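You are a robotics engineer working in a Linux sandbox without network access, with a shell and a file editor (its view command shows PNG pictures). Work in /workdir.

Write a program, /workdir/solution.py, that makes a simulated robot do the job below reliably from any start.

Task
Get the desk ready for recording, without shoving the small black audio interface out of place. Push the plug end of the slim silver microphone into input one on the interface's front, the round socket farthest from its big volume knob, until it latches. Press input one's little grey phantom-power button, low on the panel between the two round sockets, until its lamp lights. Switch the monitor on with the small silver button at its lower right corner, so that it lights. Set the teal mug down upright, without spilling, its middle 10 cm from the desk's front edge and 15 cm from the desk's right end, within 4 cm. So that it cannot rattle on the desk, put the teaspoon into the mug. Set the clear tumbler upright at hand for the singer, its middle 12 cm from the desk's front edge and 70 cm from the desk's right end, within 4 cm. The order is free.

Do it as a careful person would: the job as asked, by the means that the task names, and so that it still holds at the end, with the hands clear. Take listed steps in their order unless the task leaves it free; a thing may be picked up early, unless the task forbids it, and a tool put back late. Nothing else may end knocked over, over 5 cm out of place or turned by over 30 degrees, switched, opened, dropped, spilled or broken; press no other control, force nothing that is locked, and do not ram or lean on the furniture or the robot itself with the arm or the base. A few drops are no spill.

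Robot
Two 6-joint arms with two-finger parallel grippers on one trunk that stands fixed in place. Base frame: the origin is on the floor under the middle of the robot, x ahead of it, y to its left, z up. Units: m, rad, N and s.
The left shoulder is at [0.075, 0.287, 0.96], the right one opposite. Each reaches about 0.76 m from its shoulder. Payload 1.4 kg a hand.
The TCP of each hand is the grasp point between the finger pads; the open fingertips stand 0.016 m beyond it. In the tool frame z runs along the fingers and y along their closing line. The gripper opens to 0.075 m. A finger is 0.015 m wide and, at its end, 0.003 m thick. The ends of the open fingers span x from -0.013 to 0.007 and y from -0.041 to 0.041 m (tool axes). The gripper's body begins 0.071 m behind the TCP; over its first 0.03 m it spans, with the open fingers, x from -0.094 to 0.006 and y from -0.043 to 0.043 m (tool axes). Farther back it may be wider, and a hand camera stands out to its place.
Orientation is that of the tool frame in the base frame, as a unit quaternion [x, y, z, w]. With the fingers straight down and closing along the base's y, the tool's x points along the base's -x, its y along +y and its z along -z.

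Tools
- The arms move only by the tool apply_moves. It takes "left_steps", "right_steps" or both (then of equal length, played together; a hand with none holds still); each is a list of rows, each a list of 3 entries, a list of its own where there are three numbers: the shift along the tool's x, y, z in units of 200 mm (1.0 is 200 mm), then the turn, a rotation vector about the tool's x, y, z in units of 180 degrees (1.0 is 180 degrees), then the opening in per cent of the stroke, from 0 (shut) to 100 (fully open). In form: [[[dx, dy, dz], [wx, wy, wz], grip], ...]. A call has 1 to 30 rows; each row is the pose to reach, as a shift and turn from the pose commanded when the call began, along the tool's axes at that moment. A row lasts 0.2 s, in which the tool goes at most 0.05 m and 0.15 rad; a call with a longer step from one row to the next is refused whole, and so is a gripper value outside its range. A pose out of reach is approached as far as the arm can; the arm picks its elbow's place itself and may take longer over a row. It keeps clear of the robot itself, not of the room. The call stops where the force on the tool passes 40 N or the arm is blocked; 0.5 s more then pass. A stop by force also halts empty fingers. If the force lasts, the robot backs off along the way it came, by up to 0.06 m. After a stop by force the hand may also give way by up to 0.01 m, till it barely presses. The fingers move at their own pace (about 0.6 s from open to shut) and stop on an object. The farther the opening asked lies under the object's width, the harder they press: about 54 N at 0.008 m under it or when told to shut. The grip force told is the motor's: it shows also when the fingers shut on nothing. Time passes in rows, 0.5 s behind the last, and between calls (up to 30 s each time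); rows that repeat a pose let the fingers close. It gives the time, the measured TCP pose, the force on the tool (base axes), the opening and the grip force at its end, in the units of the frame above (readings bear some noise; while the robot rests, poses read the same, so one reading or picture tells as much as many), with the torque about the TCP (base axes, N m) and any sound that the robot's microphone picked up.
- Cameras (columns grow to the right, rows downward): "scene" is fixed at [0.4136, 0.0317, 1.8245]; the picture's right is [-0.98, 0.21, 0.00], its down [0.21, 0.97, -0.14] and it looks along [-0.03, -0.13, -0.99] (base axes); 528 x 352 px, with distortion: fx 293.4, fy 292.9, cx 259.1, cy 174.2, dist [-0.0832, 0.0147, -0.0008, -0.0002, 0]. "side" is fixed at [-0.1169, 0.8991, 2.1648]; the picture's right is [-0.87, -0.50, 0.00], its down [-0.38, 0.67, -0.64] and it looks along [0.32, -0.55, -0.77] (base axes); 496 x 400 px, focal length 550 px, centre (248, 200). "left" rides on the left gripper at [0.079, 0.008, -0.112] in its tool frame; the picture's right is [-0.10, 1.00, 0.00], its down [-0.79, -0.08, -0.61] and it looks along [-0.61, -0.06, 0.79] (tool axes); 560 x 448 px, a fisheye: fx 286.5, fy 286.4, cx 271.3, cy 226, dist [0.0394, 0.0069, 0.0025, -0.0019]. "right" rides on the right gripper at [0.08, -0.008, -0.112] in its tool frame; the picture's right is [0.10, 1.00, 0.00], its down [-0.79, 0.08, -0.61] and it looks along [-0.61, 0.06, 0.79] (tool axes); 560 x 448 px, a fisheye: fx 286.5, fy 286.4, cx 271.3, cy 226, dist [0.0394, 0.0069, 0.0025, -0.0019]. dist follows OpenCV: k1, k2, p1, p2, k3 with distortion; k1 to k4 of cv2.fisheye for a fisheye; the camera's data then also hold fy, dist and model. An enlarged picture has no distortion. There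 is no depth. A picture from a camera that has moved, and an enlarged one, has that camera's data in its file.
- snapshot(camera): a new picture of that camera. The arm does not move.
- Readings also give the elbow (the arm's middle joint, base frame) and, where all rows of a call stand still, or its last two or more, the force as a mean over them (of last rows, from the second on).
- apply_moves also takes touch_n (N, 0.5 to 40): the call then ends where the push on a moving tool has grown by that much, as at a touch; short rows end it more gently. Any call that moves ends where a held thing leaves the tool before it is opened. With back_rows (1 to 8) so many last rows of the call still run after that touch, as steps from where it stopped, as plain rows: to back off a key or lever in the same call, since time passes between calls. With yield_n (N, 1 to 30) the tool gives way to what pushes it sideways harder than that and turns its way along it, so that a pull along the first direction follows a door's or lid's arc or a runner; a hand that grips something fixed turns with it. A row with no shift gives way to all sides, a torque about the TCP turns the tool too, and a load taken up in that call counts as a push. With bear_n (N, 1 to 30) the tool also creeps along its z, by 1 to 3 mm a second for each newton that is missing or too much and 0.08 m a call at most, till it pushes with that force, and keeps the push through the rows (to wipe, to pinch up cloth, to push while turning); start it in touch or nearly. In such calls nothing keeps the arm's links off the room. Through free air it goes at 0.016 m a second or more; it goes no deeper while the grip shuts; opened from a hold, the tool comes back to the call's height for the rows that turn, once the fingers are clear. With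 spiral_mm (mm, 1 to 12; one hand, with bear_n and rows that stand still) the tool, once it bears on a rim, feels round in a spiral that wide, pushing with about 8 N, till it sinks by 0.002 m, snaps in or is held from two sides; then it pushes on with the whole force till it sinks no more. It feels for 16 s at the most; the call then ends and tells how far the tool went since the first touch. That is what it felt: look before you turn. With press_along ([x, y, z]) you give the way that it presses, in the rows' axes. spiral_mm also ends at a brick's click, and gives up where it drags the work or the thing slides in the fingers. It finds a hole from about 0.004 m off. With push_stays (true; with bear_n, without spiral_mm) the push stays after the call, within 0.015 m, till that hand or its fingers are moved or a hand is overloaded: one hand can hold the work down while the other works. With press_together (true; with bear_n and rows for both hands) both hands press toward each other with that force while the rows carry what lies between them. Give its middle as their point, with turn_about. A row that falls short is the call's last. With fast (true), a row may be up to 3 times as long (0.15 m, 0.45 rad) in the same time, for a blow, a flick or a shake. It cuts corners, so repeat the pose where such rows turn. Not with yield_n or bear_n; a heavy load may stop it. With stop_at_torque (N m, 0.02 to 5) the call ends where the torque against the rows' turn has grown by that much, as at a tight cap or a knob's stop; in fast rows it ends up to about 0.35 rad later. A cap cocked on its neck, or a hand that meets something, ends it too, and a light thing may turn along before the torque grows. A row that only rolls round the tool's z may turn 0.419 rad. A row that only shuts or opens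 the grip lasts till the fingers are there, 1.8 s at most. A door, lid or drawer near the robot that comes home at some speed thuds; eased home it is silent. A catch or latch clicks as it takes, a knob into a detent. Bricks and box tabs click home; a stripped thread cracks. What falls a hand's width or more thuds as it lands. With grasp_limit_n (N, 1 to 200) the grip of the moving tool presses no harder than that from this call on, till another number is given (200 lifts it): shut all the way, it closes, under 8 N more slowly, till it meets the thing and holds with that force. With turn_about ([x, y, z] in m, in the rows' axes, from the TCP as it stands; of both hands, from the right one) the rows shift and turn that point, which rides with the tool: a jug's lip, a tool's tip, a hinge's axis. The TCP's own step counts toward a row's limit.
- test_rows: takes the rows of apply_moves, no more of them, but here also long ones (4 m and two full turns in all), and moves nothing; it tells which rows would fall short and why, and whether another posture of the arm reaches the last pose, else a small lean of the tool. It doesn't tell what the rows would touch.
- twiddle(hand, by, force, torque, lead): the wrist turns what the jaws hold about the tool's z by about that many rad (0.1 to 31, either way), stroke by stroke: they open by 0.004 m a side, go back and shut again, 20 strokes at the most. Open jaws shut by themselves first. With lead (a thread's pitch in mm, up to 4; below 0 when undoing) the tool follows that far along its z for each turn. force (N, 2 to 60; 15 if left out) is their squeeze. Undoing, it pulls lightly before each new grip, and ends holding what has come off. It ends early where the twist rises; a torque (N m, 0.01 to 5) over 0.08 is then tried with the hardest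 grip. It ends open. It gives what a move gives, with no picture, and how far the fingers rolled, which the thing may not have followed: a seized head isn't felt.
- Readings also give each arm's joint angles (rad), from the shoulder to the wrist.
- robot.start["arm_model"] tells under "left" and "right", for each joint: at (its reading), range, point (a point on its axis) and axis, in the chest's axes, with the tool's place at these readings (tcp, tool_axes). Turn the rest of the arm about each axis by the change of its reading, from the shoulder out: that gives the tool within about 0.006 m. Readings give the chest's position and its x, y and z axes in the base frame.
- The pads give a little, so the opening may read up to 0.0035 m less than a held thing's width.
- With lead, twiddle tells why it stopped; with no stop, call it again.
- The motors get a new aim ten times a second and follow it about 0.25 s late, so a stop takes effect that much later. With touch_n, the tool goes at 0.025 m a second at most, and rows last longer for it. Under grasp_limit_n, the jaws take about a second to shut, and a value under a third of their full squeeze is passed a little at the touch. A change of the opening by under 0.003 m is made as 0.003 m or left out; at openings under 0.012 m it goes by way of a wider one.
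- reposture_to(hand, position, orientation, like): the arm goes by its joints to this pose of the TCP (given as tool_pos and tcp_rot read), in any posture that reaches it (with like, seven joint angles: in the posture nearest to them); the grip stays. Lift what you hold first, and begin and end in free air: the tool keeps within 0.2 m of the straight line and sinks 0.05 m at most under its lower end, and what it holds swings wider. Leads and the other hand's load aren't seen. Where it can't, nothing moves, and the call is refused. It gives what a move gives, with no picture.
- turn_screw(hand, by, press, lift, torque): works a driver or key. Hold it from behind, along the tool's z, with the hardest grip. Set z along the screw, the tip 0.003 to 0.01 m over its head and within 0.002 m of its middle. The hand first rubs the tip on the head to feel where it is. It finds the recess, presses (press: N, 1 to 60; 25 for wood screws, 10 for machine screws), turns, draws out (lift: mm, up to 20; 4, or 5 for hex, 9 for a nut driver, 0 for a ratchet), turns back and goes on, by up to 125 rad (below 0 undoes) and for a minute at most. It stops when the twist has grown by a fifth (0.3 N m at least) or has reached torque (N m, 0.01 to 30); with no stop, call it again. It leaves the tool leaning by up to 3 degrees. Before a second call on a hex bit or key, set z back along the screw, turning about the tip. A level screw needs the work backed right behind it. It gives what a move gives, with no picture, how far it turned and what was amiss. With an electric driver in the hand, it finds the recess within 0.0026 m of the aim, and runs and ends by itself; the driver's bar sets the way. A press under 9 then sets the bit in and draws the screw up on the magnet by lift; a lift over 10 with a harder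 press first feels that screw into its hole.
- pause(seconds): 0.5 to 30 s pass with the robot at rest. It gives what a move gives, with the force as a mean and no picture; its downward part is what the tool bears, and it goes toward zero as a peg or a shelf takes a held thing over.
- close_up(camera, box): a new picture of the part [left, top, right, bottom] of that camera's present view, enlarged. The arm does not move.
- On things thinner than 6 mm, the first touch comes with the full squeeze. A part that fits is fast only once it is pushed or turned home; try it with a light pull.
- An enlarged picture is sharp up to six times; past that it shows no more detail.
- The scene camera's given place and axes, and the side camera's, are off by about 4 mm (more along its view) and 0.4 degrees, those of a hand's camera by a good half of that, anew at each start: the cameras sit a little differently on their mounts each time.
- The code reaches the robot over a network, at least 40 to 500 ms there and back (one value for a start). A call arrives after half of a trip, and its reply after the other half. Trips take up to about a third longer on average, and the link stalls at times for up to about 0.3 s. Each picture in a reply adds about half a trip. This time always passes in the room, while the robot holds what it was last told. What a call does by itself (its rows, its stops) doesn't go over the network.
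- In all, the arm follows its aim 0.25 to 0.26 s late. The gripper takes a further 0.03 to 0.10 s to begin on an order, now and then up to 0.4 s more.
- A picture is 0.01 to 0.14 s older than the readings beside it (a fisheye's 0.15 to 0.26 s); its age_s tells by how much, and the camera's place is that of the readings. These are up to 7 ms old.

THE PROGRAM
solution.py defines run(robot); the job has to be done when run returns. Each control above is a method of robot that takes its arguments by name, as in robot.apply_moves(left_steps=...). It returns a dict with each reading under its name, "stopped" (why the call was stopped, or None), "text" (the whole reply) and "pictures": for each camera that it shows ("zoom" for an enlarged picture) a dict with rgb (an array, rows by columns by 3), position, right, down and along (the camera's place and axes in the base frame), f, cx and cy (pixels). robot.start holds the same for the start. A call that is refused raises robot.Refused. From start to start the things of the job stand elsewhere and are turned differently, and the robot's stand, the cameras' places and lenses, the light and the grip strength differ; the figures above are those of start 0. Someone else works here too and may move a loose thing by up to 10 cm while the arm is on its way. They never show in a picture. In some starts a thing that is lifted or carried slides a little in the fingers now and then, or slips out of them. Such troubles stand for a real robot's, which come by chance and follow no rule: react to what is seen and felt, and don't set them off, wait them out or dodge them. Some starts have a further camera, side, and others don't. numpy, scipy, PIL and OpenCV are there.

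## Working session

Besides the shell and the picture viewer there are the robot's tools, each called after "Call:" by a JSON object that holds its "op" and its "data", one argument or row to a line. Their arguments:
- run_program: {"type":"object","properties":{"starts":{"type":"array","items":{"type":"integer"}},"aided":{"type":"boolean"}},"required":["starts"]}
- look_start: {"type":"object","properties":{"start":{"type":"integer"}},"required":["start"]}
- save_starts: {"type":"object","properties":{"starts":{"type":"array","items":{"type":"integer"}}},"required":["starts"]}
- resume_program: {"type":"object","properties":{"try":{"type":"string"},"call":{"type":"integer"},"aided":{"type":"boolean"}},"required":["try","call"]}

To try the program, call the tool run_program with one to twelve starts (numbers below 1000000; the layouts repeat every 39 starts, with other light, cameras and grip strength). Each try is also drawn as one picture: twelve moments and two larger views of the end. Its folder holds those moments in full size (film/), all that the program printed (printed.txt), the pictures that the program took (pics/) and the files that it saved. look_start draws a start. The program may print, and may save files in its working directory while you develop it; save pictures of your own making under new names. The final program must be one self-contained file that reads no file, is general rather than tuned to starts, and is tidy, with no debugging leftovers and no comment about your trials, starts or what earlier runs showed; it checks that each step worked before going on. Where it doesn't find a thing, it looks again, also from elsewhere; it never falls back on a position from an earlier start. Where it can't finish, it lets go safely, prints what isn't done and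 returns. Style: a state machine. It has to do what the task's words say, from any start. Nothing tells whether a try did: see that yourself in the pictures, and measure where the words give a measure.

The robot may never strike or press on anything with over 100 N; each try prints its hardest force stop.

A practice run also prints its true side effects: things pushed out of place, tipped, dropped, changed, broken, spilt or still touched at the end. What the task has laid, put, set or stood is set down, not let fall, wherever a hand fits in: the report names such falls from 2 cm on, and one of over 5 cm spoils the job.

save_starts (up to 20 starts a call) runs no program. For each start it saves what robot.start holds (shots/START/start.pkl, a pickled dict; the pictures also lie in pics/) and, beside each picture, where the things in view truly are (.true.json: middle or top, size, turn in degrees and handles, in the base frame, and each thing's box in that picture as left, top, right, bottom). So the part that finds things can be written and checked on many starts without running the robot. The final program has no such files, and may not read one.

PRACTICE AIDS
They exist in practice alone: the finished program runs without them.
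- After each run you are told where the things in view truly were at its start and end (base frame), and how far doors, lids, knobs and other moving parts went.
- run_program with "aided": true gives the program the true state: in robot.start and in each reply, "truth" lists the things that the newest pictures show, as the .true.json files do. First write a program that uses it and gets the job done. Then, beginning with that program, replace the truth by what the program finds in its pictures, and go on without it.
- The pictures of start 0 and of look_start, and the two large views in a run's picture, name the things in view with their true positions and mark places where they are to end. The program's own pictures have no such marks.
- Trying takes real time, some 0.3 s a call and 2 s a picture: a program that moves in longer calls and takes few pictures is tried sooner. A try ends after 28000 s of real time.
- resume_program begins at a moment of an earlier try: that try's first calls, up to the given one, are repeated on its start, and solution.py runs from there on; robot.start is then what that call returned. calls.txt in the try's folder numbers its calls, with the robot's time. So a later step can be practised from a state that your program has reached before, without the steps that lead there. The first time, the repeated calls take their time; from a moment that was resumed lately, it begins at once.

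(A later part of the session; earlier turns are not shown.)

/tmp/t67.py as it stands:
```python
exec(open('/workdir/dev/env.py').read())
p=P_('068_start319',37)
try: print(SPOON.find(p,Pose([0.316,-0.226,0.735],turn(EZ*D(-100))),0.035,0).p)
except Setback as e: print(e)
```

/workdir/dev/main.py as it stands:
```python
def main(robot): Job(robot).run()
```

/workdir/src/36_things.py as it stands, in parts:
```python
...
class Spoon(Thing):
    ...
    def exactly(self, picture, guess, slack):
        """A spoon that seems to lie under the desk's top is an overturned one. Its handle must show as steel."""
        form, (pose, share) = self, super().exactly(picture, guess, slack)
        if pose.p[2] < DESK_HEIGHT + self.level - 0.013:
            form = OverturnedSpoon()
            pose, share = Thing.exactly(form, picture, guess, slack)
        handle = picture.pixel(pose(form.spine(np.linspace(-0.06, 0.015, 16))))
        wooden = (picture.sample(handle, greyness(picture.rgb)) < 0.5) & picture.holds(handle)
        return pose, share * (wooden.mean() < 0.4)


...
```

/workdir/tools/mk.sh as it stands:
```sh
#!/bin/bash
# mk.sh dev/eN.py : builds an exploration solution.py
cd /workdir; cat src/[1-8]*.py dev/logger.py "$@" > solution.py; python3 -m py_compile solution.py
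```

```bash
cd /workdir && sed -i 's/wooden = (picture.sample(handle, greyness(picture.rgb)) < 0.5)/wooden = (picture.sample(handle, greyness(picture.rgb)).ravel() < 0.5)/' src/36_things.py && python3 /tmp/t67.py && cat dev/head.txt tools/final.py src/10_geometry.py src/30_faces.py src/32_fingers.py
```

```text
the teaspoon is not in sight
"""Gets the desk ready for recording.

A state machine (Job) looks at the desk, chooses a part of the job that is not done, plans it from what it
has seen, does it by sight and touch, and looks again. A step that does not work out raises Setback; the
machine then puts down whatever is held and looks anew.
"""
"""Builds the final solution.py from src/, without the debugging notes."""
import glob,re,ast,py_compile
text=''.join(open(f).read() for f in sorted(glob.glob('/workdir/src/*.py')))
text=''.join(l for l in text.splitlines(True) if not re.match(r'\s*note\(',l))
head=open('/workdir/dev/head.txt').read()
open('/workdir/solution.py','w').write(head+text)
ast.parse(text); assert 'note(' not in text and 'tr(' not in re.sub(r'\w+tr\(','',text)
print(len(text.splitlines()),'lines; longest',max(map(len,text.splitlines())))
import re
from collections import Counter
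from contextlib import contextmanager, suppress
from itertools import islice, product

import cv2
import numpy as np
from scipy.optimize import least_squares
from scipy.spatial.transform import Rotation

# ---------------------------------------------------------------- geometry

EX, EY, EZ = np.eye(3)
DEGREE = np.pi / 180
DESK_HEIGHT = 0.728


def unit(v):
    v = np.asarray(v, float)
    return v / np.maximum(np.linalg.norm(v, axis=-1, keepdims=True), 1e-12)


def turn(vector):
    """Rotation matrix of a rotation vector."""
    return cv2.Rodrigues(np.asarray(vector, float))[0]


def turn_of(matrix):
    """Rotation vector of a rotation matrix."""
    return Rotation.from_matrix(matrix).as_rotvec()


def squared_up(matrix):
    u, _, vt = np.linalg.svd(matrix)
    return u @ vt


def heading(angle):
    return np.array([np.cos(angle), np.sin(angle), 0.0])


def bearing(v):
    return float(np.arctan2(v[1], v[0]))


def wrap(angle):
    return (angle + np.pi) % (2 * np.pi) - np.pi


def flat_distance(a, b):
    return float(np.hypot(a[0] - b[0], a[1] - b[1]))


def tool_turn(yaw, pitch, roll=0.0):
    """Fingers down, leant forward by pitch, swung by yaw and rolled about their length."""
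    return turn(EZ * yaw) @ turn(-EY * pitch) @ np.diag([-1.0, 1.0, -1.0]) @ turn(EZ * roll)


class Pose:
    """A rigid transform: place p and axes R (as columns)."""

    def __init__(self, p, R):
        self.p, self.R = np.array(p, float), np.array(R, float)

    def __call__(self, points):
        return np.asarray(points, float) @ self.R.T + self.p

    def __matmul__(self, other):
        return Pose(self(other.p), self.R @ other.R)

    def inverse(self):
        return Pose(-self.p @ self.R, self.R.T)

    def shifted(self, shift):
        return Pose(self.p + shift, self.R)

    def nudged(self, change):
        """Shifted by change[:3] and turned about its own origin by change[3:], in outer axes."""
        return Pose(self.p + change[:3], turn(change[3:]) @ self.R)

    def toward(self, other, share):
        swing = turn_of(other.R @ self.R.T)
        return self.nudged(np.r_[other.p - self.p, swing] * share)

    def gap(self, other):
        """Distance and angle to another pose."""
        return np.linalg.norm(other.p - self.p), np.linalg.norm(turn_of(other.R @ self.R.T))


def rolled(angle):
    """A turn about the x axis, as a pose."""
    return Pose(np.zeros(3), turn(EX * angle))


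def roll_of(pose):
    return float(np.arctan2(pose.R[2, 1], pose.R[2, 2]))


class Picture:
    """A picture with its camera; place, if given, replaces the camera's stated place."""

    def __init__(self, data, place=None):
        axes = squared_up(np.array([data["right"], data["down"], data["along"]], float).T)
        self.pose = Pose(data["position"] if place is None else place, axes)
        self.rgb = np.ascontiguousarray(data["rgb"])
        self.size = np.array(self.rgb.shape[1::-1])
        self.focal = np.array([data["f"], data.get("fy", data["f"])], float)
        self.centre = np.array([data["cx"], data["cy"]], float) - 0.5
        self.model, self.dist = data.get("model"), data.get("dist")

    def _distort(self, q):
        if self.model == "fisheye":
            r = np.hypot(q[..., 0], q[..., 1]) + 1e-12
            t = np.arctan2(r, q[..., 2])
            bend = np.polyval(np.r_[self.dist[::-1], 1.0], np.minimum(t * t, 2.0))
            return q[..., :2] * (t * bend / r)[..., None]
        xy = q[..., :2] / np.maximum(q[..., 2:], 1e-3)
        if self.model is None:
            return xy
        k1, k2, p1, p2, k3 = self.dist
        x, y = xy[..., 0], xy[..., 1]
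        r2 = np.minimum(x * x + y * y, 2.0)
        gain = 1 + r2 * (k1 + r2 * (k2 + r2 * k3))
        return np.stack([x * gain + 2 * p1 * x * y + p2 * (r2 + 2 * x * x),
                         y * gain + 2 * p2 * x * y + p1 * (r2 + 2 * y * y)], -1)

    def pixel(self, points):
        q = (np.asarray(points, float) - self.pose.p) @ self.pose.R
        return self._distort(q) * self.focal + self.centre

    def ray(self, pixels):
        want = (np.asarray(pixels, float) - self.centre) / self.focal
        guess = want.copy()
        for _ in range(12):
            r = np.linalg.norm(guess, axis=-1, keepdims=True)
            if self.model == "fisheye":
                q = np.concatenate([guess * np.sinc(r / np.pi), np.cos(r)], -1)
            else:
                q = np.concatenate([guess, np.ones_like(r)], -1)
            guess = guess + want - self._distort(q)
        return unit(q) @ self.pose.R.T

    def on_plane(self, pixels, point, normal=EZ):
        rays = self.ray(pixels)
        return self.pose.p + rays * (np.dot(point - self.pose.p, normal) / (rays @ normal))[..., None]

    def holds(self, pixels, margin=1.0):
        return np.all((pixels >= margin) & (pixels <= self.size - 1 - margin), axis=-1)

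    def sample(self, pixels, image=None):
        """The picture's values, or another layer's, at a 2-D array of pixels."""
        pixels = np.asarray(pixels, np.float32)
        return cv2.remap(self.rgb if image is None else image, pixels[..., 0], pixels[..., 1],
                         cv2.INTER_LINEAR, borderMode=cv2.BORDER_REPLICATE)


# ---------------------------------------------------------------- flat faces with controls
# A face's axes: x to the right, y up, z out of it. Its marks are given in millimetres.

GRAIN = 5.0                                       # pixels a millimetre in a mark's stamp


def lattice(half_width, half_height, grain):
    """Millimetre coordinates of a patch's pixels, top row first."""
    x, y = (np.arange(-round(h * grain), round(h * grain) + 1) / grain for h in (half_width, half_height))
    return np.meshgrid(x, -y)


def flattened(picture, plane, half_width, half_height, grain, layer=None):
    """What the picture shows on a plane's x-y axes, and where it shows anything."""
    x, y = lattice(half_width, half_height, grain)
    pixels = picture.pixel(plane(np.stack([x, y, 0 * x], -1) / 1000))
    return picture.sample(pixels, layer), picture.holds(pixels)


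def best_match(image, stamp):
    """Score of a stamp's best place in an image, and that place (right, up) from the middle."""
    scores = cv2.matchTemplate(image, stamp, cv2.TM_CCOEFF_NORMED)
    _, score, _, (col, row) = cv2.minMaxLoc(scores)
    if not (0 < row < scores.shape[0] - 1 and 0 < col < scores.shape[1] - 1):
        return 0.0, np.zeros(2)
    across, down = scores[row, col - 1:col + 2], scores[row - 1:row + 2, col]
    fine = [0.5 * (s[0] - s[2]) / min(s[0] - 2 * s[1] + s[2], -1e-6) for s in (across, down)]
    return score, (np.array([col, row]) + fine - (np.array(scores.shape[::-1]) - 1) / 2) * [1, -1]


def lettering(text, width, height):
    ink = cv2.putText(np.zeros((90, 500), np.uint8), text, (10, 60), cv2.FONT_HERSHEY_SIMPLEX, 1.5, 255, 7)
    left, top, w, h = cv2.boundingRect(ink)
    x, y = lattice(width / 2 + 1, height / 2 + 1, GRAIN)
    cols, rows = left + (w - 1) * (0.5 + x / width), top + (h - 1) * (0.5 - y / height)
    soft = cv2.GaussianBlur(ink.astype(np.float32) / 255, (0, 0), 3.0)
    return cv2.remap(soft, cols.astype(np.float32), rows.astype(np.float32), cv2.INTER_LINEAR)


def drawn(half_width, half_height, shade, grain=GRAIN):
    """A stamp from a function of x and y."""
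    shape = lattice(half_width, half_height, grain)[0].shape
    x, y = ((np.arange(3 * n) - (3 * n - 1) / 2) / (3 * grain) for n in shape[::-1])
    fine = cv2.GaussianBlur(shade(*np.meshgrid(x, -y)).astype(np.float32), (0, 0), 3.0)
    return cv2.resize(fine, shape[::-1], interpolation=cv2.INTER_AREA)


def block(x, y, width, height):
    return (np.abs(x) < width / 2) & (np.abs(y) < height / 2)


class Face:
    """Finds a flat face by its marks. Subclasses give name, marks, enough (of them), middle, sketch and ink."""

    SKETCH_GRAIN = 1.5

    def roughly(self, picture, guess, reach, scales, spins):
        """Slide, spin and scale the face's sketch over the picture; the likeliest poses, best first."""
        grain, middle = self.SKETCH_GRAIN, np.array(self.middle) / 1000
        half = np.array(self.sketch.shape[::-1]) / 2 / grain + reach
        flat, seen = flattened(picture, guess.shifted(guess.R @ middle), *half, grain)
        ink = cv2.GaussianBlur(self.ink(flat).astype(np.float32) * seen, (0, 0), 1.2)
        ink += 4 * (np.indices(ink.shape).sum(0) % 2)          # keeps blank parts from matching anything
        centre, trials = (np.array(ink.shape[::-1]) - 1) / 2, []
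        for spin, scale in product(spins, scales):
            warp = cv2.getRotationMatrix2D(tuple(centre), -spin / DEGREE, 1 / scale)
            warped = cv2.warpAffine(ink, warp, ink.shape[::-1], borderMode=cv2.BORDER_REFLECT)
            score, place = best_match(warped, self.sketch)
            trials.append((score, spin, scale, *place))
        for _, spin, scale, right, up in sorted(trials, reverse=True)[:6]:
            R = guess.R @ turn(EZ * spin)
            apparent = guess(middle) + R @ [right, up, 0] * scale / grain / 1000
            yield Pose(picture.pose.p + (apparent - picture.pose.p) / scale - R @ middle, R)

    def sightings(self, picture, pose, reach):
        """The marks that the picture shows near where they should be, with their pixels."""
        grey = np.sqrt(picture.rgb.min(2).astype(np.float32))
        found = {}
        for name, (place, stamp) in self.marks.items():
            plane = Pose(pose(np.array(place) / 1000), pose.R)
            half = (np.array(stamp.shape[::-1]) - 1) / 2 / GRAIN + reach
            patch, seen = flattened(picture, plane, *half, GRAIN, grey)
            score, offset = best_match(patch, stamp)
            if score > 0.62 and seen.mean() > 0.9 and patch.std() > 0.4:
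                found[name] = picture.pixel(plane(np.r_[offset / GRAIN / 1000, 0]))
        return found

    def exactly(self, picture, pose, axes, play):
        """Refine a pose that is good to a few millimetres; None if the marks do not bear it out."""
        for reach in (4.0, 2.0, 1.2):
            found = self.sightings(picture, pose, reach)
            if len(found) < self.enough:
                return None
            places = np.array([self.marks[name][0] for name in found]) / 1000
            pixels = np.array(list(found.values()))
            per_mm = picture.focal[0] / np.linalg.norm(pose.p - picture.pose.p) / 1000

            def misses(change):
                moved = pose.nudged(change)
                off = (picture.pixel(moved(places)) - pixels) / max(0.1 * per_mm, 0.3)
                return np.r_[(off / (1 + off ** 2) ** 0.25).ravel(), turn_of(moved.R @ axes.T) / play]

            change = least_squares(misses, np.zeros(6), x_scale=[1e-3] * 3 + [0.02] * 3).x
            good = np.linalg.norm(misses(change)[:-3].reshape(-1, 2), axis=1) < 2
            pose = pose.nudged(change)
        return pose if good.sum() >= self.enough and np.ptp(places[good, 0]) > 0.03 else None

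    def find(self, picture, guess, reach=25, spread=0.15, play=0.05):
        """The face's pose; the guess may be off by reach (mm), spread (of its distance) and play (rad)."""
        scales = np.exp(np.linspace(-spread, spread, 2 * int(np.ceil(spread / 0.07)) + 1))
        steps = round((0.1 + 1.4 * play) / (3 * DEGREE))
        for rough in self.roughly(picture, guess, reach, scales, np.arange(-steps, steps + 1) * 3 * DEGREE):
            pose = self.exactly(picture, rough, guess.R, play)
            if pose is not None:
                return pose
        raise OutOfSight(self)


class Panel(Face):
    """The interface's front. The origin is the middle of socket one."""

    name = "the interface's panel"
    middle, extent, enough = (40, 0, 0), 0.055, 4
    button = np.array([0.0210, -0.0093, 0.0024])
    rim = np.array([0.0, 0.0, 0.0011])

    def __init__(self):
        self.marks = {"maker": ((83.78, -13.73, 0), lettering("Ampelvo", 18.0, 4.0)),
                      "mix": ((82.83, -4.28, 0), lettering("MIX", 6.6, 2.6))}
        for number, a in ((1, 0.0), (2, 43.0)):
            self.marks.update({
                f"mic {number}": ((a - 7.44, -16.32, 0), lettering("MIC", 7.1, 2.7)),
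                f"line {number}": ((a + 4.86, -16.35, 0), lettering(f"LINE {number}", 11.2, 2.7)),
                f"volts {number}": ((a + 19.72, -16.39, 0), lettering("48V", 6.7, 2.7)),
                f"gain {number}": ((a + 19.83, 17.03, 0), lettering("GAIN", 8.0, 2.6)),
                f"button {number}": ((a + 21.04, -9.33, 2.4), drawn(5.5, 4, lambda x, y: block(x, y, 8, 5))),
                f"tab {number}": ((a + 0.08, 16.28, 5.7), drawn(6, 5, lambda x, y: block(x, y, 8.6, 7))),
                f"socket {number}": ((a, 3.0, 1.1), drawn(10, 7, lambda x, y: np.hypot(x, y + 3) > 8.8))})
        self.sketch = drawn(60, 21, self.print_at, self.SKETCH_GRAIN)

    def print_at(self, x, y):
        flat = [(place, np.array(stamp.shape[::-1]) / GRAIN - 2.5) for place, stamp in self.marks.values()
                if place[2] == 0 or place[2] == 1000 * self.button[2]]
        return sum(block(x + self.middle[0] - place[0], y - place[1], *size) for place, size in flat)

    @staticmethod
    def ink(flat):
        return cv2.morphologyEx(flat.min(2), cv2.MORPH_TOPHAT, np.ones((11, 11), np.uint8))


class Bezel(Face):
    """The right end of the monitor's pale lower rim. The origin is the foot of its button."""

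    name = "the monitor's button"
    middle, extent, enough = (5, 0, 0), 0.042, 3
    button = np.array([0.0, 0.0, 0.0028])
    lamp = np.array([-0.0233, -0.0008, 0.0])
    curl = -11 * DEGREE                           # the screen is curved, so its end faces inward

    def __init__(self):
        self.marks = {"button": ((0, 0, 1.7), drawn(7.5, 5, lambda x, y: ~block(x, y, 10.4, 6.8))),
                      "lamp": ((-23.3, -0.8, 0), drawn(3.5, 3.5, lambda x, y: np.hypot(x, y) > 1.5)),
                      "lit lamp": ((-23.3, -0.8, 0), drawn(3.5, 3.5, lambda x, y: np.hypot(x, y) < 1.5)),
                      "upper corner": ((41.76, 5.9, 0), drawn(2, 2, lambda x, y: (x < 0) & (y < 0))),
                      "lower corner": ((41.76, -6.1, 0), drawn(2, 2, lambda x, y: (x < 0) & (y > 0)))}
        self.sketch = drawn(44, 12, self.shade_at, self.SKETCH_GRAIN)

    def shade_at(self, x, y):
        x = x + self.middle[0]
        return ((x < 42) & (np.abs(y) < 6)) - 0.8 * block(x, y, 11, 7) - 0.8 * (np.hypot(x + 23, y + 1) < 1.5)

    @staticmethod
    def ink(flat):
        return flat.min(2)

    def find(self, picture, guess, *doubts):
        """Its few marks give the place well but the turn poorly, so it keeps the turn of the guess."""
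        return Pose(super().find(picture, guess, *doubts).p, guess.R)

    def lit(self, picture, pose):
        """Whether the lamp is lit. When off, it is a dot much darker than the rim on both sides of it."""
        green = flattened(picture, pose.shifted(pose.R @ self.lamp), 6.0, 3.0, GRAIN)[0][..., 1]
        green, step = cv2.blur(green, (5, 5)).astype(float), round(3 * GRAIN)
        darker = np.minimum(green[:, :-2 * step], green[:, 2 * step:]) - green[:, step:-step]
        note("lamp", darker.max(), np.percentile(green, 70))
        return bool(darker.max() < 0.3 * np.percentile(green, 70))


PANEL, BEZEL = Panel(), Bezel()


# ---------------------------------------------------------------- fingers

FINGER = np.array([[x, y, z] for z, xs, ys in ((16, (-5, 4.5), (0.4, 3.3)), (-9, (-28, 5.2), (0.4, 7.6)))
                   for x in xs for y in ys]) / 1000          # the end of one finger, from its inner face


def facing(picture, point, across):
    """A plane through a point that faces the camera."""
    z = unit(picture.pose.p - point)
    x = unit(across - z * (z @ across))
    return Pose(point, np.c_[x, np.cross(z, x), z])


def camera_offset(picture, tool, width):
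    """How far the hand's camera sits from its stated place (tool axes), by where the fingertips show."""
    grain, places, rays = 4.0, [], []
    rgb = picture.rgb.astype(np.float32)
    layers = [np.sqrt(rgb.sum(2)), (rgb[..., 0] - rgb[..., 2]) / (rgb.sum(2) + 30)]
    for side in (-1, 1):
        corners = tool((FINGER + [0, width / 2, 0]) * [1, side, 1])
        plane = facing(picture, tool([0.005, side * (width / 2 + 0.0014), 0.013]), tool.R[:, 1])
        shadow = plane.inverse()(picture.on_plane(picture.pixel(corners), plane.p, plane.R[:, 2]))
        hull = cv2.convexHull((shadow[:, :2] * 1000).astype(np.float32), clockwise=False)[:, 0]
        edges = list(zip(hull, np.roll(hull, -1, 0) - hull))
        stamp = drawn(7, 5, lambda x, y: ~np.all([d[0] * (y - a[1]) > d[1] * (x - a[0]) for a, d in edges], 0), grain)
        score, offset = max((best_match(flattened(picture, plane, 15, 13, grain, layer)[0], stamp)
                             for layer in layers), key=lambda match: match[0])
        if score < 0.88:
            return None
        places.append(plane.p)
        rays.append(picture.ray(picture.pixel(plane(np.r_[offset / grain / 1000, 0]))))
    across = [np.eye(3) - np.outer(ray, ray) for ray in rays]
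    camera = np.linalg.solve(sum(across), sum(m @ p for m, p in zip(across, places)))
    offset = (camera - picture.pose.p) @ tool.R
    return offset if np.linalg.norm(offset) < 0.012 else None
```

```bash
cd /workdir && tools/mk.sh dev/main.py && cp -r src /tmp/src_ctx16a && cat > tools/s.sh <<'EOF'
#!/bin/bash
# s.sh RUN : one line of events per try
for f in /workdir/runs/$1*/notes.txt; do
  echo -n "$(basename $(dirname $f)): "
  awk '/ hold /{h=substr($2,2); printf "hold "} / aim /{a++} / ! (click|snap|thud)/{s=$0; sub(/.*! /,"",s); sub(/ +\[.*/,"",s); if(s~/snap/) printf "[%d aims, %ds] ",a,substr($2,2)-h; printf "%s; ",s} /SETBACK/{s=$0; sub(/.*SETBACK /,"",s); printf "<%s %s> ",$1,substr(s,1,45)} / slid /{if($4>2) printf "slid %s ",$4}' $f; echo
done
EOF
chmod +x tools/s.sh; tools/s.sh 068 | cut -c1-260
```

```text
068_start312: hold click; [5 aims, 92s] snap; click; 
068_start318: hold click; [1 aims, 69s] snap; click; 
068_start319: <#28 the teaspoon is not in sight> <#43 the teaspoon is not in sight> <#57 the teaspoon is not in sight> <#71 the teaspoon is not in sight> <#85 the teaspoon is not in sight> <#99 the teaspoon is not in sight> <#113 the teaspoon is not in sight> 
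068_start320: <#40 the right arm stopped early: stopped in row 7> <#75 the right arm stopped early: stopped in row 6> <#91 the teaspoon is not in sight> hold click; [2 aims, 94s] snap; click; 
068_start321: hold click; [5 aims, 118s] snap; click; 
068_start322: hold click; [6 aims, 104s] snap; click; 
068_start324: hold click; [2 aims, 77s] snap; click; 
068_start325: hold click; [10 aims, 149s] snap; click; 
068_start326: <#28 the teaspoon is not in sight> hold click; [3 aims, 77s] snap; click; 
068_start327: hold click, click; click; [2 aims, 109s] snap; click; 
068_start328: <#77 the right arm stopped early: stopped in row 6> hold click; [2 aims, 82s] snap; click; 
068_start329: hold click; [3 aims, 98s] snap; click; 
```

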